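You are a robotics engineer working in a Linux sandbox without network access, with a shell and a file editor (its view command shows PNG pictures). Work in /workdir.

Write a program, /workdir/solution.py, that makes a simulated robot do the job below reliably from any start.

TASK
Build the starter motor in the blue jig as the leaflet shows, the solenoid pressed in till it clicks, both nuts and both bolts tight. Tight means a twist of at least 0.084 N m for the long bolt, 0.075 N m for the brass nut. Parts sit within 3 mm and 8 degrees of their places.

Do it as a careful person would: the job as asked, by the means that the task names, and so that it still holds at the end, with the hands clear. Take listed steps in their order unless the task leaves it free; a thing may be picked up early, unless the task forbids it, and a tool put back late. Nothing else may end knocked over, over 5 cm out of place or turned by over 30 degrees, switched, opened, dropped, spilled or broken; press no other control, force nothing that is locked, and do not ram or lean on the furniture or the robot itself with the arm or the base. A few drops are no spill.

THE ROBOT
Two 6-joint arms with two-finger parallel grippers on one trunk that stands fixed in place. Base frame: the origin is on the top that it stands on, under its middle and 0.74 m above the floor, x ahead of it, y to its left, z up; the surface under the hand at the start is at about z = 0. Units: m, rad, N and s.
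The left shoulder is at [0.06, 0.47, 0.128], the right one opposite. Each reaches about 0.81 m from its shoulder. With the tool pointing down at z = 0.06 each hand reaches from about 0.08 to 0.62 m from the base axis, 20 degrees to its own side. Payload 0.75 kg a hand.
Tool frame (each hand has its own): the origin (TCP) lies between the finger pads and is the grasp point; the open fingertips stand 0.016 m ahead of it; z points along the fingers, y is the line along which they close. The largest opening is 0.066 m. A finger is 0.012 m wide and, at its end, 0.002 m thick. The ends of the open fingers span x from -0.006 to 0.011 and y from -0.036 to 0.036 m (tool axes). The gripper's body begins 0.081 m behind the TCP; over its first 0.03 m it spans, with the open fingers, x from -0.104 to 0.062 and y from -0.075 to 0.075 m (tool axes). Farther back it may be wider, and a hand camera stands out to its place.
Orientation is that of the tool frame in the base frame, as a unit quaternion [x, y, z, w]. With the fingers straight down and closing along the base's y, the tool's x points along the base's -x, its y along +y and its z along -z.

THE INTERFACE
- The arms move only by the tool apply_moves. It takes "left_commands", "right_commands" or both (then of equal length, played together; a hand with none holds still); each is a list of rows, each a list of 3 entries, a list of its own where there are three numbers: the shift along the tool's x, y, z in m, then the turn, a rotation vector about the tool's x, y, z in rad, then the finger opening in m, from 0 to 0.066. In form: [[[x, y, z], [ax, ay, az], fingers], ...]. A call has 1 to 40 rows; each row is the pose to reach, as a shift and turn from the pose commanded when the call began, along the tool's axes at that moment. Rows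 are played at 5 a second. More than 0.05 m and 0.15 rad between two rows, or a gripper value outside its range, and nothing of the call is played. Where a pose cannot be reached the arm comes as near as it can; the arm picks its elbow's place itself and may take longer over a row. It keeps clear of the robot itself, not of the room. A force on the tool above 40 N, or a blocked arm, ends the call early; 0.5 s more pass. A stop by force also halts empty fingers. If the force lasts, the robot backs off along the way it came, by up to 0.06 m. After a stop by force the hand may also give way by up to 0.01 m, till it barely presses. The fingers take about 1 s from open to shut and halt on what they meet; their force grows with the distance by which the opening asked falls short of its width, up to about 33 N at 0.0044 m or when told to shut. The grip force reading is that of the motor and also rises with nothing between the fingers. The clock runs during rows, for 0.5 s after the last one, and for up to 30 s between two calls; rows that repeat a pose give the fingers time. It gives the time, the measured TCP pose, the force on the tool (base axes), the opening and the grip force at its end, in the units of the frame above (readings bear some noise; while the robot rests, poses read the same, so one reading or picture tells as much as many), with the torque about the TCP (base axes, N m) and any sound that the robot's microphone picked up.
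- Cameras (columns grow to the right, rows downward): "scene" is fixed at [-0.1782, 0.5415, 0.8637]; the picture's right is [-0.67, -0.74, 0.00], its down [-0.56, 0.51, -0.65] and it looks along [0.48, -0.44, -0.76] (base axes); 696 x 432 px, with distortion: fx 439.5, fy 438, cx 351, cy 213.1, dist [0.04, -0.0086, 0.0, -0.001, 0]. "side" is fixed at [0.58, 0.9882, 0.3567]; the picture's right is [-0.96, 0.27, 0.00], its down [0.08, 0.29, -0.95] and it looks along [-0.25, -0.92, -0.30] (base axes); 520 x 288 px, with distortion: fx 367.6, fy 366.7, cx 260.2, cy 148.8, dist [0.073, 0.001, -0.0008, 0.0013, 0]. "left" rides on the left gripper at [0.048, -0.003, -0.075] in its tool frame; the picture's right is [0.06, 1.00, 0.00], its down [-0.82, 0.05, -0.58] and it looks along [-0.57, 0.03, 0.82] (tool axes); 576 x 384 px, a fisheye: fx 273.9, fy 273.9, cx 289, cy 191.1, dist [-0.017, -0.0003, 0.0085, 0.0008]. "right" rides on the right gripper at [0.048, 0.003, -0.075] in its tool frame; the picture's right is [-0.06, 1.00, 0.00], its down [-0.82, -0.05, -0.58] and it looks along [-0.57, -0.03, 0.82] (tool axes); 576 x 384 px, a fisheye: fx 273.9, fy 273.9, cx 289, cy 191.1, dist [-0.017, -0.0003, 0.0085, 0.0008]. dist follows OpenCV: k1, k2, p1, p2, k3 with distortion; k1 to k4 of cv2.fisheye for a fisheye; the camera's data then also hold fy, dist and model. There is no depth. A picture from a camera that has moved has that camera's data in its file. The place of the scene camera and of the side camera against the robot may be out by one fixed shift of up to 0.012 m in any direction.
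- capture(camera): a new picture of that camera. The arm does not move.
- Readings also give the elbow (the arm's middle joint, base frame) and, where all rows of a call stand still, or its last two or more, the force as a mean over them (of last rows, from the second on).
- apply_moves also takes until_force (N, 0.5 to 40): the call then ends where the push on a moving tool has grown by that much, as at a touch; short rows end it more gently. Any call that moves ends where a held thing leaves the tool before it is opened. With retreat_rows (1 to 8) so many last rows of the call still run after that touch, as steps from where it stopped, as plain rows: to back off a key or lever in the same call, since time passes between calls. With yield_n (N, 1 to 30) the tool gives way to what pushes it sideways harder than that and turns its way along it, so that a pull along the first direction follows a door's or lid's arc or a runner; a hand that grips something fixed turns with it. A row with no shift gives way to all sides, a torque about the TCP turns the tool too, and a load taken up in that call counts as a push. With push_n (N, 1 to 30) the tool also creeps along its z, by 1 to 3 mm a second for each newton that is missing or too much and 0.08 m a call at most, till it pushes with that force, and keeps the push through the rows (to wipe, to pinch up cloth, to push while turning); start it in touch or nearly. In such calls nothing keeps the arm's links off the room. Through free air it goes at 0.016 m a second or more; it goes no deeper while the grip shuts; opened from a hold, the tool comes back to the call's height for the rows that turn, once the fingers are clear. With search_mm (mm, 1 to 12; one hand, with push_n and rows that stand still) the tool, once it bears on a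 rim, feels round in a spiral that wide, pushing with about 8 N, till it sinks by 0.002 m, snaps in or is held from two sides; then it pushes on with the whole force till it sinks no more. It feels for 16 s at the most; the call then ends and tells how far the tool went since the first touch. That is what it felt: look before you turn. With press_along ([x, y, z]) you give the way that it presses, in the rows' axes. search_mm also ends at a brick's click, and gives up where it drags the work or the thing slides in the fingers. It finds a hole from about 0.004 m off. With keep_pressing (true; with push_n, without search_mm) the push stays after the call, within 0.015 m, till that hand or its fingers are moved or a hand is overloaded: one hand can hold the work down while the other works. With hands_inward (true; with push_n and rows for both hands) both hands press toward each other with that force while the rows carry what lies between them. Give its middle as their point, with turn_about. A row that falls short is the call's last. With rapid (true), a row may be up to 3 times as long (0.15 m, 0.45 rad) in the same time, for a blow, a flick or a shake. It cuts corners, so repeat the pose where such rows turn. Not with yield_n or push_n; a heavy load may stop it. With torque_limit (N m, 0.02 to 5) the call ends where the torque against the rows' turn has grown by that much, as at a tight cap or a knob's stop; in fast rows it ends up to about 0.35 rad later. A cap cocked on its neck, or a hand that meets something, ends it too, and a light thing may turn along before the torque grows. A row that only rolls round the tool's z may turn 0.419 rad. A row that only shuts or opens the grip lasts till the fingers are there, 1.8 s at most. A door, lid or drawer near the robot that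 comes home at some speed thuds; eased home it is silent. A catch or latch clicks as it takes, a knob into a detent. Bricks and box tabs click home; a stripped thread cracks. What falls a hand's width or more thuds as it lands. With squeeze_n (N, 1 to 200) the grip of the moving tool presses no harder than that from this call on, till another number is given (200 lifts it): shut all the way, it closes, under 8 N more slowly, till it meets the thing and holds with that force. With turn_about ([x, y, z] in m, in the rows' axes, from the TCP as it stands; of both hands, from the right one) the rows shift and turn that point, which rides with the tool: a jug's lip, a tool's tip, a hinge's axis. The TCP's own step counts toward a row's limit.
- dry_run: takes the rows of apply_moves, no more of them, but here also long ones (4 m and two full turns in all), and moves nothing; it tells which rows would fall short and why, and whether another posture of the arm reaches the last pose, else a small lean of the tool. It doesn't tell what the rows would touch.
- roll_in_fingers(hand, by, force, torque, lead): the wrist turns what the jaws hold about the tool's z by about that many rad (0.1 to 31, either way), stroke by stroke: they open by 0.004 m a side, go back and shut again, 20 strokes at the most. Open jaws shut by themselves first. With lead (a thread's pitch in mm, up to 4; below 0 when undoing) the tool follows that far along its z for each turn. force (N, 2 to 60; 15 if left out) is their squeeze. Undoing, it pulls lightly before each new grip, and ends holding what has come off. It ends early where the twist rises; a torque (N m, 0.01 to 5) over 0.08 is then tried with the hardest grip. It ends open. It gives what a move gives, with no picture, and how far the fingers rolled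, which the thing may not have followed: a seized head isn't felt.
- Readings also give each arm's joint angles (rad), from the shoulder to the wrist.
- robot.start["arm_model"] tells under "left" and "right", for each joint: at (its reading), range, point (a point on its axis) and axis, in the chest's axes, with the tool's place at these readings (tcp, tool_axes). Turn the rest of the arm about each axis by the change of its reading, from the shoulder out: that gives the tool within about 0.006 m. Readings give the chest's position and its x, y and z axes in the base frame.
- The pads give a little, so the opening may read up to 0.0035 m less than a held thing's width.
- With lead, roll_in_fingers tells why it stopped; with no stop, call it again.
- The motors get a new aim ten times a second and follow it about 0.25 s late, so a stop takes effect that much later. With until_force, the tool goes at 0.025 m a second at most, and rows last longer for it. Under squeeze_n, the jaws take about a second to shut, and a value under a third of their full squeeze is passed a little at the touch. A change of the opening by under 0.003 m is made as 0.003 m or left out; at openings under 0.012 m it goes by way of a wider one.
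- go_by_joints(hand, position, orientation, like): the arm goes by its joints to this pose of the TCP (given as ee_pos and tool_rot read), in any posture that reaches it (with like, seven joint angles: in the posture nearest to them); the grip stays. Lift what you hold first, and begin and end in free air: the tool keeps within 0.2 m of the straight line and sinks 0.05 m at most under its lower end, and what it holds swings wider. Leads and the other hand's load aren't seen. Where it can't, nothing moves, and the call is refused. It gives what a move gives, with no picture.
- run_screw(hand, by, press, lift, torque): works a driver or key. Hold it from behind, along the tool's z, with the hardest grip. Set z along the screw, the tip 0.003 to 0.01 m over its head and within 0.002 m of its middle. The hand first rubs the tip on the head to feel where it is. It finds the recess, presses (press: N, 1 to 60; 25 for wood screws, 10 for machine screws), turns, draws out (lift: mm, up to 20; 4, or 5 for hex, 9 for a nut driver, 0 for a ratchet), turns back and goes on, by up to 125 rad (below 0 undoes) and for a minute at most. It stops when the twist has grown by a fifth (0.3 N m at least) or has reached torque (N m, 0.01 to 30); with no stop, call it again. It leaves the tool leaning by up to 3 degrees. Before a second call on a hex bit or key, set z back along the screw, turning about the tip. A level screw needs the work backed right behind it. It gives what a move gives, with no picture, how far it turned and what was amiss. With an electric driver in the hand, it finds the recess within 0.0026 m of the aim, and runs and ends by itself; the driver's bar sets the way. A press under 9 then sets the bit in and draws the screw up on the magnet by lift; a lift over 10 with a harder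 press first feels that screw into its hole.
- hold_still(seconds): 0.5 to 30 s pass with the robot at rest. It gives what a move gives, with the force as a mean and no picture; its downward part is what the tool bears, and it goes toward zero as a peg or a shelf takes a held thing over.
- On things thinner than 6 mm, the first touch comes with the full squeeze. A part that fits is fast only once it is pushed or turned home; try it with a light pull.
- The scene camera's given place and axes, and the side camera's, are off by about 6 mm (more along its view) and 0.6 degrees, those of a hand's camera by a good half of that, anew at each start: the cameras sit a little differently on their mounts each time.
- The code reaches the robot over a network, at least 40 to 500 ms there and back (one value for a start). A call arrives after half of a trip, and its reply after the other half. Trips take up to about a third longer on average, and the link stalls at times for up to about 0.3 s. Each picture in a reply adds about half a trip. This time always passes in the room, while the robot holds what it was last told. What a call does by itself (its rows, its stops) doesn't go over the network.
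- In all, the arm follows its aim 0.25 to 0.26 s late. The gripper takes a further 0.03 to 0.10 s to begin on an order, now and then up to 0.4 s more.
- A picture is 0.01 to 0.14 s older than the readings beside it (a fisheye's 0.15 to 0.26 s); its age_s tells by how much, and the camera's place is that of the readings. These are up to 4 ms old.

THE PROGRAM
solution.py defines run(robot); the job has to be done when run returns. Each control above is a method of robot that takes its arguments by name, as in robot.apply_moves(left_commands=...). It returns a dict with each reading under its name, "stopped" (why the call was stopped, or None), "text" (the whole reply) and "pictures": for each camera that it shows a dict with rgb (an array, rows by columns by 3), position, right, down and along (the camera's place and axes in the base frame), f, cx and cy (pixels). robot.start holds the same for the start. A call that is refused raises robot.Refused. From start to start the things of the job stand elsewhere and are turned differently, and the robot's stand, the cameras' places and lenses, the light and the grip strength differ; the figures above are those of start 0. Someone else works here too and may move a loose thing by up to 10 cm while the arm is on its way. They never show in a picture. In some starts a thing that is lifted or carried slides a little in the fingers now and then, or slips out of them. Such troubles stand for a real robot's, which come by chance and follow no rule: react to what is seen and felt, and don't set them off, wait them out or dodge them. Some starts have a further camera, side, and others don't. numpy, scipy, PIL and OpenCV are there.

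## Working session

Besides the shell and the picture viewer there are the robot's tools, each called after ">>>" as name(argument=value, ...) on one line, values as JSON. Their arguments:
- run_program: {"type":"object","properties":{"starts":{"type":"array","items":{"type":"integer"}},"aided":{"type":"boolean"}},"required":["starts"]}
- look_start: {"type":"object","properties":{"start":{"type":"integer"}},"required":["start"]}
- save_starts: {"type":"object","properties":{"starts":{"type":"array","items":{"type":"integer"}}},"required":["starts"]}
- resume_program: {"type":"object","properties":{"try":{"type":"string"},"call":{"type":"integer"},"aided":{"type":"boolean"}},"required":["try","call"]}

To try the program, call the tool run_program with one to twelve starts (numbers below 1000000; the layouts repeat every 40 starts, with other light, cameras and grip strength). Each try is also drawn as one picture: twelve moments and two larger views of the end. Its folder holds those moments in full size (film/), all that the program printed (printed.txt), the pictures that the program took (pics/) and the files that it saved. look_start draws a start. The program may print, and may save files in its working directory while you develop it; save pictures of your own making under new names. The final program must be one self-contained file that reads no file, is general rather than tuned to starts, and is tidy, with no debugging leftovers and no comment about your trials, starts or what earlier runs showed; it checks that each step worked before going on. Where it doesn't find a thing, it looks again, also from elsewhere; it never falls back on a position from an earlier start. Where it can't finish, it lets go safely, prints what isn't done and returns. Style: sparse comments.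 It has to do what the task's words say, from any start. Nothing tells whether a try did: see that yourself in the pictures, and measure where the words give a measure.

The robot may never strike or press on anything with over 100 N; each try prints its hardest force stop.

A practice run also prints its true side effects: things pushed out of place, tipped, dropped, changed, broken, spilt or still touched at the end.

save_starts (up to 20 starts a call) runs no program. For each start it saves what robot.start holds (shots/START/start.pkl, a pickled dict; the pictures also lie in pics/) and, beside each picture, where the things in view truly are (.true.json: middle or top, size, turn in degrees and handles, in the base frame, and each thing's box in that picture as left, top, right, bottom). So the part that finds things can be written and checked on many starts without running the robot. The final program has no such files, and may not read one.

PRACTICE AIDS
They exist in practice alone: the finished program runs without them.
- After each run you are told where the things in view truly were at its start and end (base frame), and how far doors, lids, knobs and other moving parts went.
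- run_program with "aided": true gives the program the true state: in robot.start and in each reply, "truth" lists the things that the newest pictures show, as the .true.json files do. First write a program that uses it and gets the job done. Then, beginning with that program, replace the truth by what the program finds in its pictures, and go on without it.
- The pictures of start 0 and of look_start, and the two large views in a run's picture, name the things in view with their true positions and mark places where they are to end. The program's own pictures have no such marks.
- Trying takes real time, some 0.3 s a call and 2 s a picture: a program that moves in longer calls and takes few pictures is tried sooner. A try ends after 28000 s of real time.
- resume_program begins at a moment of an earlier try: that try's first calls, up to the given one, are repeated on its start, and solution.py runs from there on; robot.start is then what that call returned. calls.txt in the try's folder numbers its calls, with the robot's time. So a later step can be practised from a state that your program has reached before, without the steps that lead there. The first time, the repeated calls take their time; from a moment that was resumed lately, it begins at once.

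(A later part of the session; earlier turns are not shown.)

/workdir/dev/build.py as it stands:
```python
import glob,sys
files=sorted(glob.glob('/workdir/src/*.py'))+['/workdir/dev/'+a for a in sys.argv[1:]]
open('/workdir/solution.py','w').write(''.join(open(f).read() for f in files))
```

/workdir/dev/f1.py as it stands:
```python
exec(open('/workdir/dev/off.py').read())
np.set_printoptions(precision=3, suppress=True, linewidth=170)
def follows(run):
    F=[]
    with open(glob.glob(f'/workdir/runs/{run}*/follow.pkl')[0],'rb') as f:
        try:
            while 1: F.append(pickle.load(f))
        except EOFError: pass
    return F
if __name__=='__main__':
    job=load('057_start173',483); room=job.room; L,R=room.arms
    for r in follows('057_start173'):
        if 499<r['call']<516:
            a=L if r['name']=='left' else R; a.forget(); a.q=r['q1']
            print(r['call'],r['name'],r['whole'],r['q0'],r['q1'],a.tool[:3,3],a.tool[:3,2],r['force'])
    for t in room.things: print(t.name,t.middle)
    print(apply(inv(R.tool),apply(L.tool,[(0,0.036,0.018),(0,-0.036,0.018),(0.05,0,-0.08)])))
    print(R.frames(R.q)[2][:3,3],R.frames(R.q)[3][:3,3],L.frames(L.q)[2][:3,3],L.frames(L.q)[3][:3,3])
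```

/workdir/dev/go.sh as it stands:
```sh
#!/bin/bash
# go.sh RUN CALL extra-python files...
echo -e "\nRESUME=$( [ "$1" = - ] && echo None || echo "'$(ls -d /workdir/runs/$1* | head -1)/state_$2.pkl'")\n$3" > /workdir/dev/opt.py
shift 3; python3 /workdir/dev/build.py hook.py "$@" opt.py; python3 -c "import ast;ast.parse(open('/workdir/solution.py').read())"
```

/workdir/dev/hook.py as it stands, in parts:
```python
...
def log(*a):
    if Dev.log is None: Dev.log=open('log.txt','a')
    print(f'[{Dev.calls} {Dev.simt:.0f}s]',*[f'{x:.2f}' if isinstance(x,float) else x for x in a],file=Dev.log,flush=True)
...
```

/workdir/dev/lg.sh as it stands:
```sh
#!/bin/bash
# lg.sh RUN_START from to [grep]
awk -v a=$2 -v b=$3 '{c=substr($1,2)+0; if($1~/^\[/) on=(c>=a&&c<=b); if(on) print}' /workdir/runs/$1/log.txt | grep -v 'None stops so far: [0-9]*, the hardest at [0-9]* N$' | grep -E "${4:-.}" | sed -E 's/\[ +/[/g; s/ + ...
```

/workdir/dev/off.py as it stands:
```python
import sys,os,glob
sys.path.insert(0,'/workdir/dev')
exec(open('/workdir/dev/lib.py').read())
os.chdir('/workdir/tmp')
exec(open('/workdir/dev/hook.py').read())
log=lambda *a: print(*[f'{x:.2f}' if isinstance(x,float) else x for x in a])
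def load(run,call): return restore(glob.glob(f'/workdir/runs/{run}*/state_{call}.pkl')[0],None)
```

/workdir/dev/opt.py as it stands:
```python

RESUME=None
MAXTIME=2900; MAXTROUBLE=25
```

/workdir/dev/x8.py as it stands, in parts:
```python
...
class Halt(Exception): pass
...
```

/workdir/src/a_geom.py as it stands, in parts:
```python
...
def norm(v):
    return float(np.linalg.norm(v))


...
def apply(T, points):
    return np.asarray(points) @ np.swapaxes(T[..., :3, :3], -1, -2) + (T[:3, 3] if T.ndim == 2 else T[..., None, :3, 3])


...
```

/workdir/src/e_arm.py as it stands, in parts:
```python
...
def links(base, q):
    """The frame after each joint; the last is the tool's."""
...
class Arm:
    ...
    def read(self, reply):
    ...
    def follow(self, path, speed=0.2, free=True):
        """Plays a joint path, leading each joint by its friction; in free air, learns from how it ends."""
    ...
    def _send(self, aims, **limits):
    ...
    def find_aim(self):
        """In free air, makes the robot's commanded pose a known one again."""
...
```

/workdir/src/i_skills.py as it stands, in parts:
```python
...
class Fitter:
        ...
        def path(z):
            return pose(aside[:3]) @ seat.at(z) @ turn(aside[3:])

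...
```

```bash
cd /workdir; cat > dev/f3.py <<'E'
__name__='x'
exec(open('/workdir/dev/f1.py').read())
rows=[]
for d in sorted(glob.glob('/workdir/runs/05[3-9]*')):
    if not os.path.exists(d+'/follow.pkl'): continue
    for r in follows(os.path.basename(d)):
        fr=links(np.eye(4),r['q0']); reach=norm(fr[-1][:2,3]); wr=norm(fr[3][:2,3]); el=norm(fr[2][:2,3])
        rows.append((os.path.basename(d),r['call'],r['name'],r['whole'],r['load'],reach,wr,el,r['tail'][-1][1]-r['q0'][1],r['q1'][1]-r['tail'][-1][1],r['sag'][1],r['q0'][0],r['held']))
print('stopped:')
for x in rows:
    if not x[3]: print(x[0],x[1],x[2],x[12],np.array(x[4:12]))
print('heaviest good lifts')
g=[x for x in rows if x[3] and x[8]<-0.08]
for x in sorted(g,key=lambda x:-(x[4]*x[5]+15*x[6]+10*x[7]))[:25]: print(x[0],x[1],x[2],x[12],np.array(x[4:12]),round(x[4]*x[5]+15*x[6]+10*x[7],2))
x=[x for x in rows if x[0]=='057_start173' and x[1]==504][0]; print(x[4]*x[5]+15*x[6]+10*x[7])
E
python3 dev/f3.py
```

```text
stopped:
056_start129 105 left nose [ 3.     0.484  0.489  0.198 -0.039  0.019 -0.023 -0.995]
056_start129 548 left None [ 0.     0.337  0.439  0.186  0.039 -0.052  0.001 -0.877]
056_start148 600 right None [ 0.     0.173  0.237  0.061  0.013 -0.013 -0.009 -0.582]
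056_start148 602 right None [ 0.     0.172  0.23   0.062  0.056 -0.057 -0.009 -0.559]
057_start173 504 right armature [ 4.     0.591  0.534  0.234 -0.229  0.223 -0.023  1.18 ]
057_start173 506 right armature [ 4.     0.579  0.532  0.233 -0.221  0.192 -0.023  1.154]
057_start173 510 right armature [ 4.     0.567  0.526  0.226 -0.184  0.157 -0.025  1.11 ]
057_start173 512 right armature [ 4.     0.558  0.521  0.221 -0.155  0.14  -0.025  1.095]
057_start178 674 right solenoid [ 6.     0.562  0.566  0.272 -0.42   0.417 -0.014  0.003]
057_start179 283 left None [ 0.     0.159  0.231  0.045  0.064 -0.042 -0.008 -0.223]
057_start179 293 left None [ 0.     0.161  0.223  0.012  0.049 -0.018 -0.007 -0.435]
057_start181 889 right nut [ 0.1    0.408  0.347  0.125 -0.066  0.062 -0.013  1.565]
heaviest good lifts
057_start178 676 right solenoid [ 6.     0.559  0.563  0.272 -0.551  0.008 -0.014 -0.008] 14.51
056_start128 608 right solenoid [ 6.     0.537  0.548  0.27  -0.546 -0.002 -0.025 -0.313] 14.15
056_start147 625 right barrel [ 5.7    0.565  0.538  0.24  -0.344 -0.001 -0.022  0.084] 13.7
057_start179 680 right solenoid [ 6.     0.544  0.486  0.203 -0.174 -0.002 -0.026  0.388] 12.59
056_start132 640 right solenoid [ 6.     0.43   0.508  0.227 -0.328  0.    -0.026  0.386] 12.47
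056_start157 109 left nose [ 3.     0.558  0.544  0.247 -0.112  0.022 -0.015 -1.197] 12.3
057_start181 141 right pinion [ 2.     0.6    0.561  0.262 -0.288  0.023 -0.008  0.887] 12.23
057_start181 419 right planet [ 0.2    0.726  0.598  0.299 -0.467  0.    -0.028  1.353] 12.1
057_start176 110 left nose [ 3.     0.534  0.539  0.24  -0.14   0.034 -0.007 -1.08 ] 12.09
056_start132 592 right plunger [ 1.3    0.622  0.569  0.27  -0.316  0.003 -0.029  0.872] 12.05
056_start129 124 left nose [ 3.     0.538  0.53   0.23  -0.108  0.003 -0.03  -1.08 ] 11.86
056_start144 358 right planet [ 0.2    0.705  0.587  0.288 -0.624  0.001 -0.027  1.391] 11.82
056_start157 115 left nose [ 3.     0.555  0.525  0.225 -0.151  0.003 -0.029 -1.215] 11.8
057_start178 144 right pinion [ 2.     0.567  0.546  0.246 -0.139  0.013 -0.02   0.891] 11.78
056_start132 1324 left cover [ 0.7    0.693  0.567  0.271 -0.533 -0.    -0.026 -1.49 ] 11.7
057_start180 451 right None [ 0.     0.561  0.583  0.283 -0.172  0.012 -0.014  0.764] 11.57
057_start178 374 left None [ 0.     0.55   0.58   0.282 -0.866 -0.    -0.014 -0.151] 11.52
057_start180 484 right planet [ 0.2    0.559  0.574  0.275 -0.614 -0.001 -0.023  0.801] 11.48
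056_start148 169 right pinion [ 2.     0.648  0.515  0.245 -0.339  0.002 -0.027  0.819] 11.46
057_start177 529 right bearing [ 0.3    0.567  0.571  0.272 -0.465 -0.002 -0.029  0.944] 11.45
057_start178 677 right solenoid [ 6.     0.494  0.459  0.16  -0.242 -0.006 -0.02   0.151] 11.45
056_start128 609 right solenoid [ 6.     0.505  0.456  0.156 -0.174 -0.005 -0.024  0.25 ] 11.43
057_start180 148 right pinion [ 2.     0.524  0.535  0.236 -0.183  0.008 -0.023  1.282] 11.43
057_start176 790 right None [ 0.     0.568  0.577  0.277 -0.161 -0.011 -0.033  0.564] 11.42
057_start176 116 left nose [ 3.     0.535  0.512  0.213 -0.099  0.004 -0.027 -1.091] 11.42
12.715973472875088
```

```bash
cd /workdir; W=260 dev/lg.sh 057_start178 650 680 | head -30; cat > dev/f4.py <<'E'
__name__='x'
exec(open('/workdir/dev/f1.py').read())
run,a,b=sys.argv[1],int(sys.argv[2]),int(sys.argv[3])
for r in follows(run):
    if a<=r['call']<=b:
        print(r['call'],r['name'],r['whole'],'sp',round(r['speed'],3),'q0',r['q0'],'want',r['tail'][-1],'q1',r['q1'],'a1',r['a1'],links(np.eye(4),r['q1'])[-1][:3,3],r['force'])
E
python3 dev/f4.py 057_start178 668 678; grep -h "passed its limit\|blocked" runs/0[3-5]*/log.txt | wc -l; grep "passed its limit\|blocked" runs/05*/log.txt | cut -c1-150 | head -60
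```

```text
[650 838s] study l[0.1 -0.1 0.6] 0.70 r[0.2 0.4 0.2] 0.69 motor [-0.2 0.1]
[650 838s] inspect plunger [0.1 -0.6 -0.5 -1.2 0.5 -0.7] 0.61 0.63
[650 838s] TRUTH [('nose casting', [0.323, -0.045, 0.079], -90.0, 0), ('solenoid plunger', [0.325, -0.093, 0.106], -89.0, 0)]
[650 838s] CHECKPOINT place solenoid rss 360 650 real 899 wait 610 cpu 118
[655 845s] turn solenoid [80 81 58 37 40 43 32 32 33 35 47 47 58 56 46 36 41 40 36 34 36 35 38 81]
[655 845s] examine solenoid 2 [0.2 0. -1.4 0.1 -0. -1.1] 0.59 91.42
[655 845s] plan right [np.int64(1), np.int64(30)] True -2.04 -1.10 [0. 20.]
[658 850s] locate solenoid [0.5 -1.2 0.1] [0. -0. -0.5] tool [-0. 0.1 0.4 -0. -0. 0. ] 0.66
[662 853s] locate solenoid [-0.2 -0. -0.1] [-0.3 -0. 0.1] tool [-0.1 -0.2 -0.1 0. -0. -0. ] 0.66
[668 859s] at grasp [0.7 0.9 2. -0.1 0.1 0.2] [13.8 -0.4 -1.6]
[671 862s] gap 52.60 53.00 30.00 [0.1 1.1 1.8 0.1 -0.2 0.1]
[673 864s] held solenoid [1.4 0.3 1.1 -0. 0.3 0.5] 0.64 0.64 -0.00 
[673 864s] insert -0.36 [0. 6.]
[674 865s] route False 50 tilt 100.14 [0. 0.9 0.9 0.8 1.5 -2.3] [0.6 0.1 1.8 0.9 1.1 1.5] 0.71
[675 867s] reply apply_moves stopped in row 3 (right hand): the force on the tool passed its limit at 40 N (the readings are from after the stop); the commanded pose is now the measured one 
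[676 868s] route False 48 tilt 106.09 [-0. 0.9 0.9 0.9 1.6 -2.3] [0.6 0.1 1.8 0.9 1.1 1.5] 0.67
[680 882s] held solenoid [-0.4 -0. 0.2 -0. 0.3 0.4] 0.77 0.77 -0.00 
[680 882s] study r[1.1 1.2 0.7] 0.72 l[-2.3 0.4 -1.2] 0.67 motor [0.4 -0.1]
[680 882s] over solenoid [-0.3 -0. -0. 0. 0.2 0.5] 0.76 0.47 [('est-true', array([0.9, -0.3, 0.7]), 2, 2.2)]
[680 882s] gate [-5.5 2. 18.4] [-0.6 2.1 -0.3]
671 right True sp 0.06 q0 [ 0.004  0.935  0.91   0.74   1.485 -2.3  ] want [ 0.004  0.899  0.878  0.737  1.535 -2.253] q1 [ 0.003  0.9    0.877  0.796  1.54  -2.255] a1 [ 0.006  0.858  0.839  0.827  1.551 -2.25 ] [ 0.543  0.144 -0.06 ] [  4.8   0.3 -10.1]
673 left True sp 0.22 q0 [-1.484  0.326  1.607  0.885  0.864 -1.319] want [-1.484  0.297  1.577  0.862  0.904 -1.273] q1 [-1.485  0.3    1.578  0.859  0.904 -1.272] a1 [-1.488  0.267  1.566  0.87   0.907 -1.282] [ 0.163 -0.506  0.043] [-1.2 -1.1 -4.4]
674 right False sp 0.126 q0 [ 0.003  0.9    0.877  0.796  1.54  -2.255] want [ 0.207  0.48   1.223  0.844  1.451 -0.693] q1 [-0.009  0.897  0.924  0.853  1.556 -2.292] a1 [-0.005  0.867  0.894  0.938  1.566 -2.29 ] [ 0.534  0.145 -0.061] [-10.4  -0.5  -5.5]
676 right True sp 0.042 q0 [-0.008  0.897  0.915  0.913  1.559 -2.29 ] want [ 0.148  0.346  1.311  0.914  1.498 -0.553] q1 [ 0.151  0.354  1.293  0.986  1.499 -0.55 ] a1 [ 0.154  0.307  1.288  1.004  1.497 -0.549] [0.435 0.234 0.127] [10.6  1.  -3.4]
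677 right True sp 0.042 q0 [ 0.151  0.354  1.293  0.986  1.499 -0.55 ] want [0.638 0.112 1.75  0.907 1.105 1.54 ] q1 [0.63  0.106 1.748 0.944 1.105 1.534] a1 [0.642 0.067 1.741 0.965 1.102 1.542] [0.267 0.374 0.083] [ 7.9  3.2 -5.6]
34
runs/052_start40/log.txt:[991 1551s]   reply apply_moves stopped in row 6 (left hand): the arm was blocked (hand on something outside); the commanded 
runs/052_start40/log.txt:[1046 1635s]   reply apply_moves stopped in row 6 (left hand): the arm was blocked (hand on something outside); the commanded
runs/052_start40/log.txt:[1060 1658s]   reply apply_moves stopped in row 6 (left hand): the arm was blocked (hand on something outside); the commanded
runs/052_start40/log.txt:[1091 1708s]   reply apply_moves stopped in row 13 (left hand): the arm was blocked (hand on something outside); the commande
runs/052_start42/log.txt:[643 818s]   reply apply_moves stopped in row 6 (right hand): the force on the tool passed its limit at 40 N (the readings ar
runs/052_start42/log.txt:[646 823s]   reply apply_moves stopped in row 5 (right hand): the force on the tool passed its limit at 40 N (the readings ar
runs/052_start42/log.txt:[650 836s]   reply apply_moves stopped in row 4 (right hand): the force on the tool passed its limit at 40 N (the readings ar
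runs/052_start42/log.txt:[653 845s]   reply apply_moves stopped in row 3 (right hand): the force on the tool passed its limit at 40 N (the readings ar
runs/052_start45/log.txt:[711 1014s]   reply apply_moves stopped in row 5 (right hand): the force on the tool passed its limit at 40 N (the readings a
runs/052_start45/log.txt:[2149 3045s]   reply apply_moves stopped in row 17 (right hand): the force on the tool passed its limit at 40 N (the readings
runs/052_start45/log.txt:[2152 3049s]   reply apply_moves stopped in row 12 (right hand): the force on the tool passed its limit at 40 N (the readings
runs/052_start51/log.txt:[452 655s]   reply apply_moves stopped in row 5 (left hand): the force on the tool passed its limit at 40 N (the readings are
runs/052_start51/log.txt:[791 1108s]   reply apply_moves stopped in row 1 (left hand): the force on the tool passed its limit at 52 N (the readings ar
runs/052_start51/log.txt:[861 1226s]   reply apply_moves stopped in row 5 (right hand): the force on the tool passed its limit at 40 N (the readings a
runs/052_start51/log.txt:[877 1247s]   reply go_by_joints stopped (right hand): the force on the tool passed its limit at 42 N (the readings are from 
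runs/052_start51/log.txt:[1390 1901s]   reply apply_moves stopped in row 4 (left hand): the force on the tool passed its limit at 40 N (the readings a
runs/053_start103/log.txt:[731 1031s]   reply apply_moves stopped in row 2 (right hand): the force on the tool passed its limit at 42 N (the readings 
runs/053_start103/log.txt:[751 1066s]   reply apply_moves stopped in row 2 (right hand): the force on the tool passed its limit at 40 N (the readings 
runs/053_start122/log.txt:[603 908s]   reply apply_moves stopped in row 7 (right hand): the force on the tool passed its limit at 40 N (the readings a
runs/053_start81/log.txt:[672 1145s]   reply apply_moves stopped in row 7 (right hand): the force on the tool passed its limit at 41 N (the readings a
runs/053_start84/log.txt:[513 829s]   reply apply_moves stopped in row 3 (left hand): the force on the tool passed its limit at 40 N (the readings are
runs/053_start87/log.txt:[680 1079s]   reply apply_moves stopped in row 7 (right hand): the force on the tool passed its limit at 42 N (the readings a
runs/053_start91/log.txt:[485 777s]   reply apply_moves stopped in row 5 (left hand): the force on the tool passed its limit at 40 N (the readings are
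runs/053_start91/log.txt:[621 993s]   reply apply_moves stopped in row 4 (right hand): the force on the tool passed its limit at 40 N (the readings ar
runs/055_start103/log.txt:[715 994s]   reply apply_moves stopped in row 8 (right hand): the force on the tool passed its limit at 40 N (the readings a
runs/055_start103/log.txt:[716 996s]   reply apply_moves stopped in row 7 (right hand): the force on the tool passed its limit at 50 N (the readings a
runs/056_start129/log.txt:[106 210s]   reply apply_moves stopped in row 6 (left hand): the arm was blocked; the commanded pose is now the measured one
runs/056_start129/log.txt:[549 978s]   reply apply_moves stopped in row 6 (left hand): the force on the tool passed its limit at 48 N (the readings ar
runs/057_start173/log.txt:[505 792s]   reply apply_moves stopped in row 4 (right hand): the force on the tool passed its limit at 40 N (the readings a
runs/057_start173/log.txt:[507 796s]   reply apply_moves stopped in row 9 (right hand): the arm was blocked; the commanded pose is now the measured on
runs/057_start173/log.txt:[511 802s]   reply apply_moves stopped in row 5 (right hand): the force on the tool passed its limit at 40 N (the readings a
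runs/057_start173/log.txt:[513 805s]   reply apply_moves stopped in row 7 (right hand): the arm was blocked; the commanded pose is now the measured on
runs/057_start178/log.txt:[675 867s]   reply apply_moves stopped in row 3 (right hand): the force on the tool passed its limit at 40 N (the readings a
```

```bash
cd /workdir; cat > dev/e1.py <<'E'
def insert(self, arm, seat, h, s):
    np.set_printoptions(precision=4, suppress=True, linewidth=200)
    def rep(tag,w): log(tag,w,'q',arm.q,'lead',arm.aimed-arm.q,'F',arm.force)
    rep('start',1); q0=arm.q.copy()
    for k in range(10):
        w=arm._send((arm.aimed+np.array([0,-0.008,0,0,0,0]))[None]); rep('up',w)
        if not w: break
    arm.find_aim(); w=arm.follow([q0],0.05); rep('back',w)
    goal=q0+np.array([-0.1,-0.2,0.03,0,0.17,0])
    for sp in (0.03,0.06,0.15):
        w=arm.follow([goal],sp); rep(f'lift {sp}',w); arm.find_aim(); rep('found',w)
        w=arm.follow([q0],0.05); rep('back',w); arm.find_aim()
    goal=q0+np.array([0,-0.15,-0.05,0,0.2,0])
    for sp in (0.06,0.15):
        w=arm.follow([goal],sp); rep(f'lift both {sp}',w); arm.find_aim(); rep('found',w)
        w=arm.follow([q0],0.05); rep('back',w); arm.find_aim()
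    raise Halt()
Fitter.insert=insert
E
dev/go.sh 057_start173 483 'STOP=1' x8.py e1.py
```

```text
(no output)
```

>>> resume_program(try="057_start173", call=483, aided=true)

```text
start 173: the program ran to its end; ended at 820 s after 45 calls; force stops 5, the hardest at 40 N; side effects: st armature is still touched; picture: runs/058_start173/film.png
truly, at the start (base frame, m): nose casting middle [0.368, 0.228, 0.035], turned -88.0 degrees; pinion clutch middle [0.246, 0.17, 0.038], turned 78.0 degrees; ring gear middle [0.606, 0.31, 0.013], turned 86.0 degrees; planet carrier middle [0.204, 0.345, 0.038], turned 55.0 degrees; planet gear middle [0.293, 0.408, 0.006], turned 102.0 degrees; planet gear middle [0.07, 0.134, 0.006], turned 24.0 degrees; planet gear middle [0.188, 0.02, 0.006], turned -88.0 degrees; bearing plate middle [0.424, 0.038, 0.005], turned 158.0 degrees; armature middle [0.241, 0.093, 0.06], turned 61.0 degrees; magnet barrel middle [0.557, -0.444, 0.045], turned 37.0 degrees; solenoid plunger middle [0.244, -0.1, 0.022], turned -148.0 degrees; brush plate middle [0.239, -0.305, 0.009], turned -176.0 degrees; brush cover middle [0.218, -0.481, 0.02], turned -48.0 degrees; new solenoid middle [0.438, -0.366, 0.026], turned -107.0 degrees; long bolt middle [0.447, -0.152, 0.071], turned -87.0 degrees; long bolt middle [0.45, -0.196, 0.071], turned -87.0 degrees
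truly, at the end (base frame, m): nose casting middle [0.324, -0.045, 0.079], turned -90.0 degrees; pinion clutch middle [0.326, -0.031, 0.058], turned 67.0 degrees; ring gear middle [0.325, -0.031, 0.111], turned 87.0 degrees; planet carrier middle [0.325, -0.031, 0.08], turned 118.0 degrees; planet gear middle [0.312, -0.038, 0.113], turned 92.0 degrees; planet gear middle [0.326, -0.016, 0.113], turned 0.0 degrees; planet gear middle [0.338, -0.039, 0.113], turned -79.0 degrees; bearing plate middle [0.325, -0.03, 0.125], turned 155.0 degrees; armature middle [0.238, 0.092, 0.082], turned 60.0 degrees; magnet barrel middle [0.557, -0.444, 0.045], turned 37.0 degrees; solenoid plunger middle [0.244, -0.1, 0.022], turned -148.0 degrees; brush plate middle [0.239, -0.305, 0.009], turned -176.0 degrees; brush cover middle [0.218, -0.481, 0.02], turned -48.0 degrees; new solenoid middle [0.438, -0.366, 0.026], turned -107.0 degrees; long bolt middle [0.447, -0.152, 0.071], turned -87.0 degrees; long bolt middle [0.45, -0.196, 0.071], turned -87.0 degrees
stopped  820 16
```

```bash
cd /workdir; W=260 dev/lg.sh 058_start173 500 600 | cut -c1-230
```

```text
[500 781s] gap 27.40 27.80 31.70 [-3.3 1.2 0.8 -0.1 -0.4 -0.2]
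[502 783s] held armature [-1.2 2.9 4.1 1.3 0.4 0.3] 0.64 0.64 0.00 
[502 783s] insert -0.00 [0. 6.]
[502 783s] start 1 q [1.1848 0.6696 0.9443 0.2529 1.2515 2.375 ] lead [-0.0001 -0.0523 -0.0324 0.0067 0.0048 0.0052] F [1.7 3.1 -10.3]
[503 784s] up True q [1.1847 0.6683 0.9209 0.2528 1.2697 2.377 ] lead [-0.0001 -0.0591 -0.009 0.0068 -0.0133 0.0032] F [1.1 4.9 -7.7]
[504 785s] up True q [1.1845 0.668 0.9203 0.2528 1.2643 2.382 ] lead [0.0001 -0.0668 -0.0084 0.0067 -0.0079 -0.0018] F [5.5 14.5 -6.3]
[505 786s] up True q [1.1845 0.6668 0.9223 0.2528 1.2604 2.381 ] lead [0.0001 -0.0736 -0.0104 0.0067 -0.004 -0.0008] F [5.4 12.7 -9.3]
[506 787s] up True q [1.1847 0.6665 0.9298 0.2529 1.2551 2.382 ] lead [-0.0001 -0.0812 -0.0179 0.0066 0.0013 -0.0018] F [10.5 26. -6.7]
[507 788s] up True q [1.1848 0.6659 0.9312 0.251 1.2617 2.381 ] lead [-0.0002 -0.0887 -0.0193 0.0085 -0.0054 -0.0008] F [8.3 20. -9.1]
[508 789s] up True q [1.1849 0.664 0.9319 0.251 1.2604 2.382 ] lead [-0.0003 -0.0948 -0.02 0.0086 -0.0041 -0.0018] F [9.4 24.8 -8.3]
[509 790s] up True q [1.1848 0.6636 0.9312 0.251 1.2569 2.382 ] lead [-0.0002 -0.1024 -0.0193 0.0085 -0.0006 -0.0018] F [10. 27. -10.3]
[510 791s] up True q [1.1848 0.6623 0.932 0.251 1.2573 2.382 ] lead [-0.0002 -0.109 -0.0201 0.0086 -0.001 -0.0018] F [9.6 24.1 -11.3]
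[511 792s] up True q [1.1848 0.661 0.9306 0.2499 1.2606 2.382 ] lead [-0.0002 -0.1158 -0.0187 0.0097 -0.0042 -0.0018] F [8.7 22.6 -12.4]
[512 793s] up True q [1.1852 0.6608 0.9291 0.2511 1.2572 2.382 ] lead [-0.0006 -0.1236 -0.0172 0.0085 -0.0008 -0.0018] F [13.2 32.7 -11.3]
[513 795s] back True q [1.1847 0.6607 0.9482 0.2599 1.2443 2.374 ] lead [-0.0027 -0.0144 -0.0149 0.0099 0.0026 -0.0003] F [1.1 0.7 -3.4]
[514 798s] reply apply_moves stopped in row 11 (right hand): the force on the tool passed its limit at 40 N (the readings are from after the stop); the commanded pose is now the measured one 
[514 798s] lift 0.03 False q [1.1343 0.6583 0.9531 0.2601 1.337 2.37 ] lead [-0. -0.0328 -0.0203 0.0129 0.0024 0.0013] F [0.5 0.9 -3.8]
[515 799s] found False q [1.1343 0.6584 0.9534 0.2651 1.3402 2.37 ] lead [-0.0001 -0.0329 -0.0206 0.0079 -0.0008 0.0013] F [0.5 0.1 -6.9]
[516 801s] back True q [1.181 0.6739 0.9286 0.2617 1.2616 2.372 ] lead [0.0064 -0.0241 -0.013 0.0007 -0.0121 0.0066] F [-4.1 -12. -8.4]
[517 803s] reply apply_moves stopped in row 6 (right hand): the force on the tool passed its limit at 40 N (the readings are from after the stop); the commanded pose is now the measured one 
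[517 803s] lift 0.06 False q [1.1477 0.6735 0.9665 0.26 1.3068 2.374 ] lead [0.0022 -0.0355 -0.0109 0.0074 -0.0037 0.0031] F [1.4 1.2 -4. ]
[518 804s] found False q [1.1507 0.6731 0.9676 0.2582 1.312 2.374 ] lead [-0.0008 -0.0351 -0.012 0.0092 -0.009 0.0031] F [-3.5 -6.6 -8.5]
[519 806s] back True q [1.1833 0.6734 0.9463 0.2551 1.2446 2.375 ] lead [0.0064 -0.053 -0.0209 0.0018 -0.0014 0.0054] F [5.5 10.8 -5.6]
[520 807s] reply apply_moves stopped in row 4 (right hand): the force on the tool passed its limit at 40 N (the readings are from after the stop); the commanded pose is now the measured one 
[520 807s] lift 0.15 False q [1.1434 0.672 0.9705 0.2511 1.3195 2.377 ] lead [0.0031 -0.0379 -0.0121 0.0054 0.001 0.0031] F [-0.4 -0.7 -5. ]
[521 808s] found False q [1.1501 0.6718 0.9706 0.25 1.3217 2.379 ] lead [-0.0035 -0.0377 -0.0121 0.0065 -0.0011 0.0011] F [2.2 7.1 -5.1]
[522 810s] back True q [1.189 0.672 0.9472 0.2511 1.2433 2.377 ] lead [0.0016 -0.054 -0.0231 0.0097 0.0045 -0.0011] F [5.8 13.5 -5.8]
[523 812s] reply apply_moves stopped in row 8 (right hand): the force on the tool passed its limit at 40 N (the readings are from after the stop); the commanded pose is now the measured one 
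[523 812s] lift both 0.06 False q [1.1865 0.6699 0.9227 0.2528 1.3738 2.372 ] lead [0.0004 -0.0394 -0.014 0.007 0.0064 0.0019] F [0.4 -1. -3.7]
[524 814s] found False q [1.187 0.6699 0.9228 0.251 1.3768 2.372 ] lead [-0.0001 -0.0394 -0.014 0.0088 0.0033 0.0019] F [1.3 5.6 -6.6]
[525 815s] back True q [1.1861 0.669 0.9422 0.2527 1.2626 2.377 ] lead [-0.0035 -0.0393 -0.0044 0.0092 -0.0094 0.0021] F [2.9 8. -4.4]
[526 817s] reply apply_moves stopped in row 5 (right hand): the force on the tool passed its limit at 40 N (the readings are from after the stop); the commanded pose is now the measured one 
[526 817s] lift both 0.15 False q [1.1855 0.668 0.9093 0.251 1.3974 2.375 ] lead [-0.0004 -0.0394 -0.0125 0.007 -0.0006 0.0006] F [0.5 1.7 -4.3]
[527 818s] found False q [1.1852 0.6675 0.9103 0.251 1.4045 2.375 ] lead [-0.0002 -0.039 -0.0135 0.0071 -0.0078 0.0006] F [-1.5 -4.3 -9.2]
[528 820s] back True q [1.184 0.671 0.9457 0.2534 1.2553 2.374 ] lead [-0.0023 -0.0279 -0.0065 0.0087 -0.0094 0.0016] F [0.1 0.3 -6.1]
```

View /workdir/runs/058_start173/film.png

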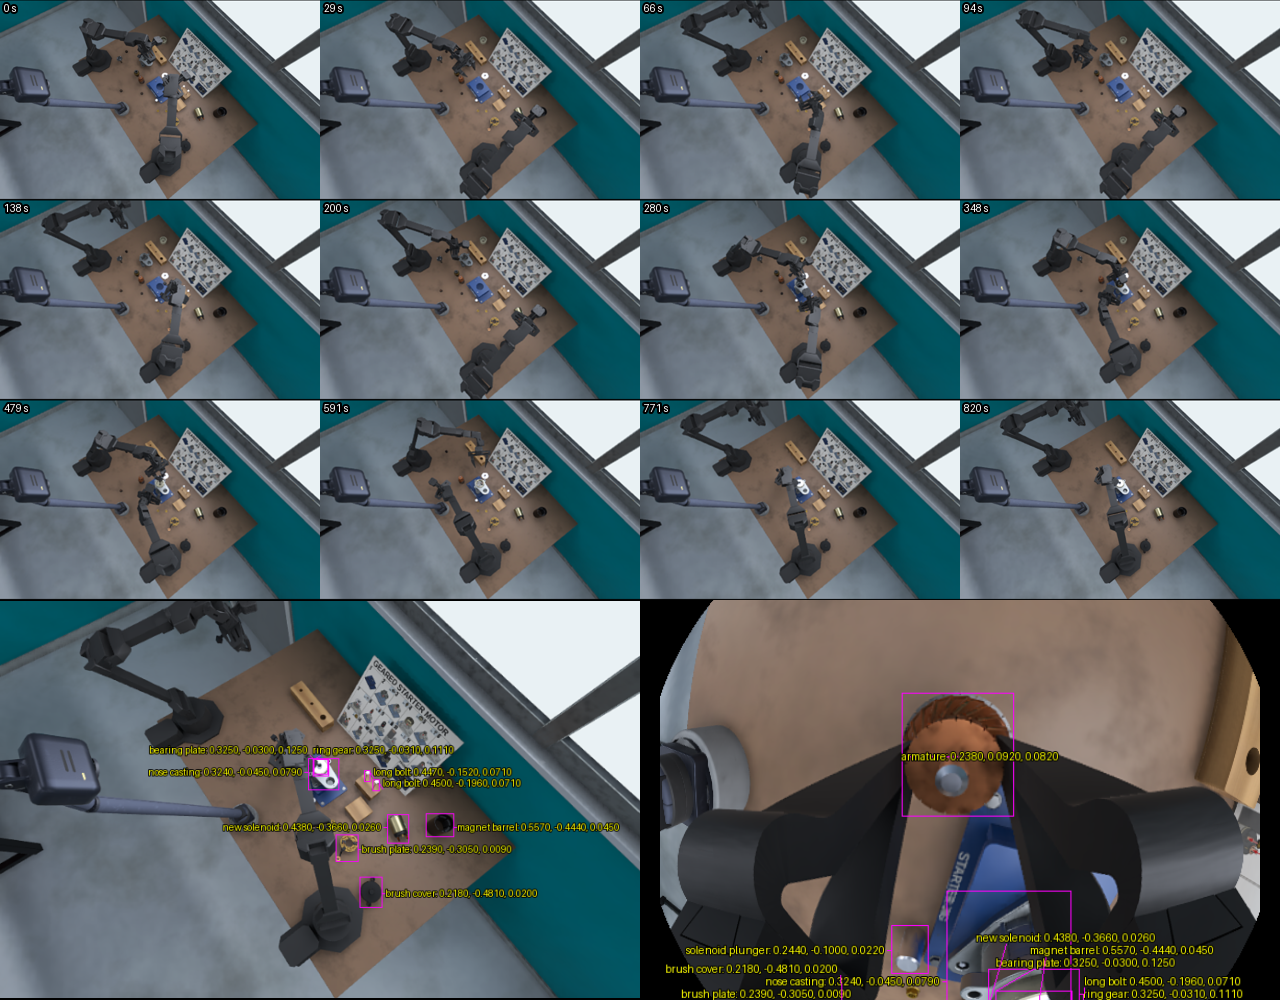

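```bash
cd /workdir; cat > dev/f5.py <<'E'
__name__='x'
exec(open('/workdir/dev/f1.py').read())
def moment(q,load):
    fr=links(np.eye(4),q); out=np.array([np.cos(q[0]),np.sin(q[0]),0])
    r=lambda T,z,x=0: apply(T,(x,0,z))@out
    return 9.81*(0.79*r(fr[1],0.2065,0.02)+0.322*r(fr[2],0.105)+0.415*r(fr[2],0.25)+0.115*r(fr[4],0.047)+0.65*r(fr[4],0.11))+load*r(fr[5],0.02)
for d in sorted(glob.glob('/workdir/runs/05[3-9]*')):
    if not os.path.exists(d+'/follow.pkl'): continue
    F=follows(os.path.basename(d))
    for n in ('left','right'):
        up=[r for r in F if r['name']==n and r['tail'][-1][1]-r['q0'][1]<-0.025 and r['free']]
        up=sorted(up,key=lambda r:-moment(r['q0'],r['load']))[:4]
        print(os.path.basename(d)[4:],n[0],' | '.join(f"{r['call']} {(r['held'] or '')[:4]} M{moment(r['q0'],r['load']):.1f} d{r['tail'][-1][1]-r['q0'][1]:.2f} lag{r['q1'][1]-r['tail'][-1][1]:.3f} ld{r['q1'][1]-r['a1'][1]:.3f}{'' if r['whole'] else ' STOP'}" for r in up))
E
python3 dev/f5.py
```

```text
start103 l 791 nut M8.2 d-0.04 lag0.008 ld0.007 | 795 nut M8.1 d-0.15 lag0.030 ld0.033 | 796 nut M7.8 d-0.03 lag0.036 ld0.031 | 799 nut M7.8 d-0.07 lag0.015 ld0.046
start103 r 724  M7.4 d-0.21 lag-0.016 ld0.002 | 770  M7.3 d-0.13 lag-0.002 ld0.032 | 726  M5.1 d-0.80 lag-0.020 ld0.013 | 741 brus M2.3 d-0.12 lag-0.008 ld0.013
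start128 l 455 arma M9.3 d-0.03 lag0.011 ld0.048 | 249 carr M9.2 d-0.17 lag0.002 ld0.042 | 381 plan M8.5 d-0.03 lag0.012 ld0.035 | 250 carr M8.4 d-0.06 lag-0.007 ld0.034
start128 r 605 sole M11.6 d-0.05 lag-0.001 ld0.052 | 608 sole M11.5 d-0.55 lag-0.002 ld0.049 | 609 sole M9.6 d-0.17 lag-0.005 ld0.044 | 751 nut M8.9 d-0.04 lag0.003 ld0.037
start129 l 111 nose M9.9 d-0.04 lag0.021 ld0.053 | 124 nose M9.7 d-0.11 lag0.003 ld0.052 | 102 nose M8.8 d-0.03 lag0.014 ld0.045 | 105 nose M8.8 d-0.04 lag0.019 ld0.030 STOP
start129 r 733 barr M9.4 d-0.06 lag0.018 ld0.063 | 825 sole M8.7 d-0.06 lag0.000 ld0.050 | 828 sole M8.6 d-0.32 lag0.001 ld0.051 | 829 sole M7.9 d-0.17 lag0.002 ld0.055
start132 l 1320 cove M9.9 d-0.03 lag0.015 ld0.047 | 1324 cove M9.9 d-0.53 lag-0.000 ld0.040 | 1399 bolt M9.3 d-0.42 lag0.011 ld0.041 | 463 arma M9.0 d-0.03 lag0.015 ld0.053
start132 r 637 sole M10.0 d-0.04 lag0.001 ld0.049 | 640 sole M9.9 d-0.33 lag0.000 ld0.050 | 592 plun M9.9 d-0.32 lag0.003 ld0.045 | 593 plun M8.7 d-0.12 lag0.000 ld0.025
start144 l 1466  M8.7 d-0.59 lag0.002 ld0.031 | 1453  M8.7 d-0.57 lag-0.005 ld0.027 | 1410  M8.7 d-0.57 lag0.007 ld0.036 | 1400  M8.7 d-0.57 lag0.003 ld0.032
start144 r 355 plan M9.9 d-0.03 lag0.013 ld0.044 | 358 plan M9.9 d-0.62 lag0.001 ld0.039 | 906 sole M9.4 d-0.03 lag0.003 ld0.050 | 909 sole M9.4 d-0.17 lag-0.006 ld0.042
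start146 l 145 pini M9.0 d-0.05 lag0.003 ld0.043 | 190 ring M8.6 d-0.03 lag0.008 ld0.040 | 192 ring M8.6 d-0.44 lag-0.002 ld0.034 | 232  M7.9 d-0.03 lag0.003 ld0.040
start146 r 29  M7.9 d-1.05 lag-0.005 ld0.018 | 13  M7.7 d-1.06 lag-0.002 ld0.016 | 70  M7.0 d-0.18 lag0.005 ld0.026 | 76  M6.6 d-0.25 lag0.001 ld0.023
start147 l 588 arma M9.5 d-0.04 lag0.021 ld0.058 | 354 ring M8.7 d-0.04 lag0.007 ld0.041 | 440  M8.7 d-0.05 lag0.010 ld0.035 | 181  M8.7 d-0.18 lag0.009 ld0.039
start147 r 625 barr M11.5 d-0.34 lag-0.001 ld0.045 | 639 barr M9.6 d-0.03 lag0.017 ld0.051 | 626 barr M9.5 d-0.11 lag-0.006 ld0.040 | 391 carr M8.9 d-0.21 lag0.009 ld0.041
start148 l 109 nose M10.2 d-0.03 lag0.011 ld0.051 | 108 nose M10.1 d-0.03 lag0.031 ld0.058 | 1055  M8.8 d-0.73 lag-0.002 ld0.029 | 1094  M8.8 d-0.74 lag-0.002 ld0.028
start148 r 165 pini M9.9 d-0.05 lag0.024 ld0.052 | 169 pini M9.8 d-0.34 lag0.002 ld0.043 | 391 plan M8.8 d-0.05 lag0.011 ld0.041 | 394 plan M8.7 d-0.22 lag-0.004 ld0.034
start157 l 109 nose M10.1 d-0.11 lag0.022 ld0.054 | 115 nose M9.8 d-0.15 lag0.003 ld0.050 | 531 plan M8.9 d-0.03 lag0.007 ld0.039 | 533 plan M8.9 d-0.50 lag-0.004 ld0.032
start157 r 402  M9.0 d-0.11 lag0.017 ld0.038 | 711 barr M9.0 d-0.03 lag0.007 ld0.042 | 715 barr M8.9 d-0.25 lag-0.008 ld0.029 | 810 sole M8.9 d-0.05 lag0.003 ld0.041
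start158 l 2658  M8.7 d-0.81 lag0.003 ld0.030 | 344 plan M8.6 d-0.05 lag0.014 ld0.046 | 356 plan M8.6 d-0.03 lag0.008 ld0.043 | 4517  M8.6 d-0.64 lag-0.001 ld0.009
start158 r 2857 bear M8.9 d-0.27 lag-0.012 ld0.006 | 4719 bear M8.9 d-0.29 lag-0.004 ld0.049 | 4716 bear M8.9 d-0.03 lag0.016 ld0.060 | 2955 bear M8.9 d-0.16 lag0.005 ld0.051
start163 l 111 nose M10.3 d-0.03 lag0.016 ld0.056 | 231  M8.7 d-0.39 lag0.004 ld0.043 | 784  M8.7 d-0.03 lag0.007 ld0.047 | 749  M8.7 d-0.05 lag0.013 ld0.049
start163 r 486  M8.8 d-0.03 lag0.009 ld0.022 | 488  M8.8 d-0.51 lag0.003 ld0.035 | 557  M8.5 d-0.24 lag0.018 ld0.038 | 13  M8.3 d-1.23 lag0.001 ld0.019
start173 l 220 ring M8.6 d-0.03 lag0.010 ld0.039 | 223 ring M8.6 d-0.13 lag-0.005 ld0.030 | 517  M8.6 d-1.29 lag-0.011 ld0.002 | 451 bear M8.5 d-0.03 lag0.010 ld0.040
start173 r 504 arma M10.8 d-0.23 lag0.223 ld0.035 STOP | 506 arma M10.6 d-0.22 lag0.192 ld0.034 STOP | 510 arma M10.4 d-0.18 lag0.157 ld0.036 STOP | 512 arma M10.3 d-0.15 lag0.140 ld0.036 STOP
start175 l 316  M8.8 d-0.55 lag-0.003 ld0.034 | 378 plan M8.5 d-0.06 lag-0.013 ld0.025 | 218  M8.5 d-0.41 lag0.004 ld0.034 | 213  M8.3 d-0.40 lag-0.003 ld0.033
start175 r 33  M7.7 d-0.95 lag0.002 ld0.018 | 75  M7.0 d-0.16 lag0.010 ld0.034 | 355  M6.8 d-0.06 lag0.003 ld0.030 | 356  M6.5 d-0.79 lag-0.011 ld0.017
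start176 l 110 nose M9.9 d-0.14 lag0.034 ld0.055 | 111 nose M9.5 d-0.03 lag0.013 ld0.049 | 116 nose M9.4 d-0.10 lag0.004 ld0.048 | 1285  M8.7 d-1.00 lag-0.012 ld0.003
start176 r 568 barr M9.4 d-0.03 lag-0.011 ld0.035 | 773  M9.1 d-0.06 lag0.021 ld0.052 | 790  M9.0 d-0.16 lag-0.011 ld0.010 | 563 barr M9.0 d-0.03 lag0.004 ld0.045
start177 l 575 arma M10.1 d-0.03 lag0.015 ld0.054 | 113 nose M10.0 d-0.03 lag0.018 ld0.049 | 277 carr M9.5 d-0.05 lag0.009 ld0.045 | 279 carr M9.4 d-0.61 lag-0.009 ld0.031
start177 r 529 bear M9.1 d-0.46 lag-0.002 ld0.038 | 1113 cove M8.7 d-0.03 lag0.009 ld0.041 | 1116 cove M8.7 d-0.40 lag-0.006 ld0.030 | 435 plan M8.4 d-0.04 lag0.011 ld0.039
start178 l 269 carr M9.0 d-0.18 lag-0.001 ld0.039 | 374  M9.0 d-0.87 lag-0.000 ld0.024 | 102 nose M8.8 d-0.03 lag0.015 ld0.043 | 26  M8.5 d-1.24 lag-0.007 ld0.019
start178 r 671 sole M12.1 d-0.04 lag0.001 ld0.042 | 674 sole M12.0 d-0.42 lag0.417 ld0.030 STOP | 676 sole M11.9 d-0.55 lag0.008 ld0.047 | 144 pini M9.6 d-0.14 lag0.013 ld0.047
start179 l 500 arma M9.9 d-0.06 lag0.005 ld0.051 | 501 arma M9.5 d-0.06 lag-0.001 ld0.047 | 148 pini M9.2 d-0.23 lag-0.003 ld0.039 | 504 arma M9.0 d-0.03 lag0.002 ld0.050
start179 r 678 sole M10.9 d-0.04 lag0.002 ld0.056 | 680 sole M10.9 d-0.17 lag-0.002 ld0.051 | 681 sole M9.6 d-0.15 lag-0.004 ld0.047 | 711 sole M9.0 d-0.06 lag0.003 ld0.051
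start180 l 109 nose M9.8 d-0.03 lag0.024 ld0.054 | 677  M9.0 d-0.17 lag0.013 ld0.035 | 687 plan M8.7 d-0.05 lag0.012 ld0.037 | 691 plan M8.7 d-0.28 lag-0.001 ld0.032
start180 r 148 pini M9.2 d-0.18 lag0.008 ld0.044 | 451  M9.1 d-0.17 lag0.012 ld0.035 | 484 plan M9.1 d-0.61 lag-0.001 ld0.032 | 499  M8.9 d-0.32 lag0.010 ld0.034
start181 l 503 arma M9.7 d-0.03 lag0.022 ld0.057 | 199 ring M9.1 d-0.15 lag0.004 ld0.036 | 1413  M8.8 d-0.89 lag0.000 ld0.027 | 587  M8.7 d-0.57 lag-0.008 ld0.004
start181 r 415 plan M10.1 d-0.03 lag0.015 ld0.045 | 419 plan M10.1 d-0.47 lag0.000 ld0.039 | 141 pini M10.1 d-0.29 lag0.023 ld0.044 | 539 barr M9.5 d-0.05 lag0.003 ld0.037
start173 l 483  M8.1 d-1.09 lag-0.013 ld0.019
start173 r 516 arma M10.7 d-0.20 lag0.204 ld0.036 STOP | 519 arma M10.7 d-0.20 lag0.202 ld0.038 STOP | 522 arma M10.7 d-0.15 lag0.150 ld0.039 STOP | 525 arma M10.7 d-0.15 lag0.148 ld0.039 STOP
```

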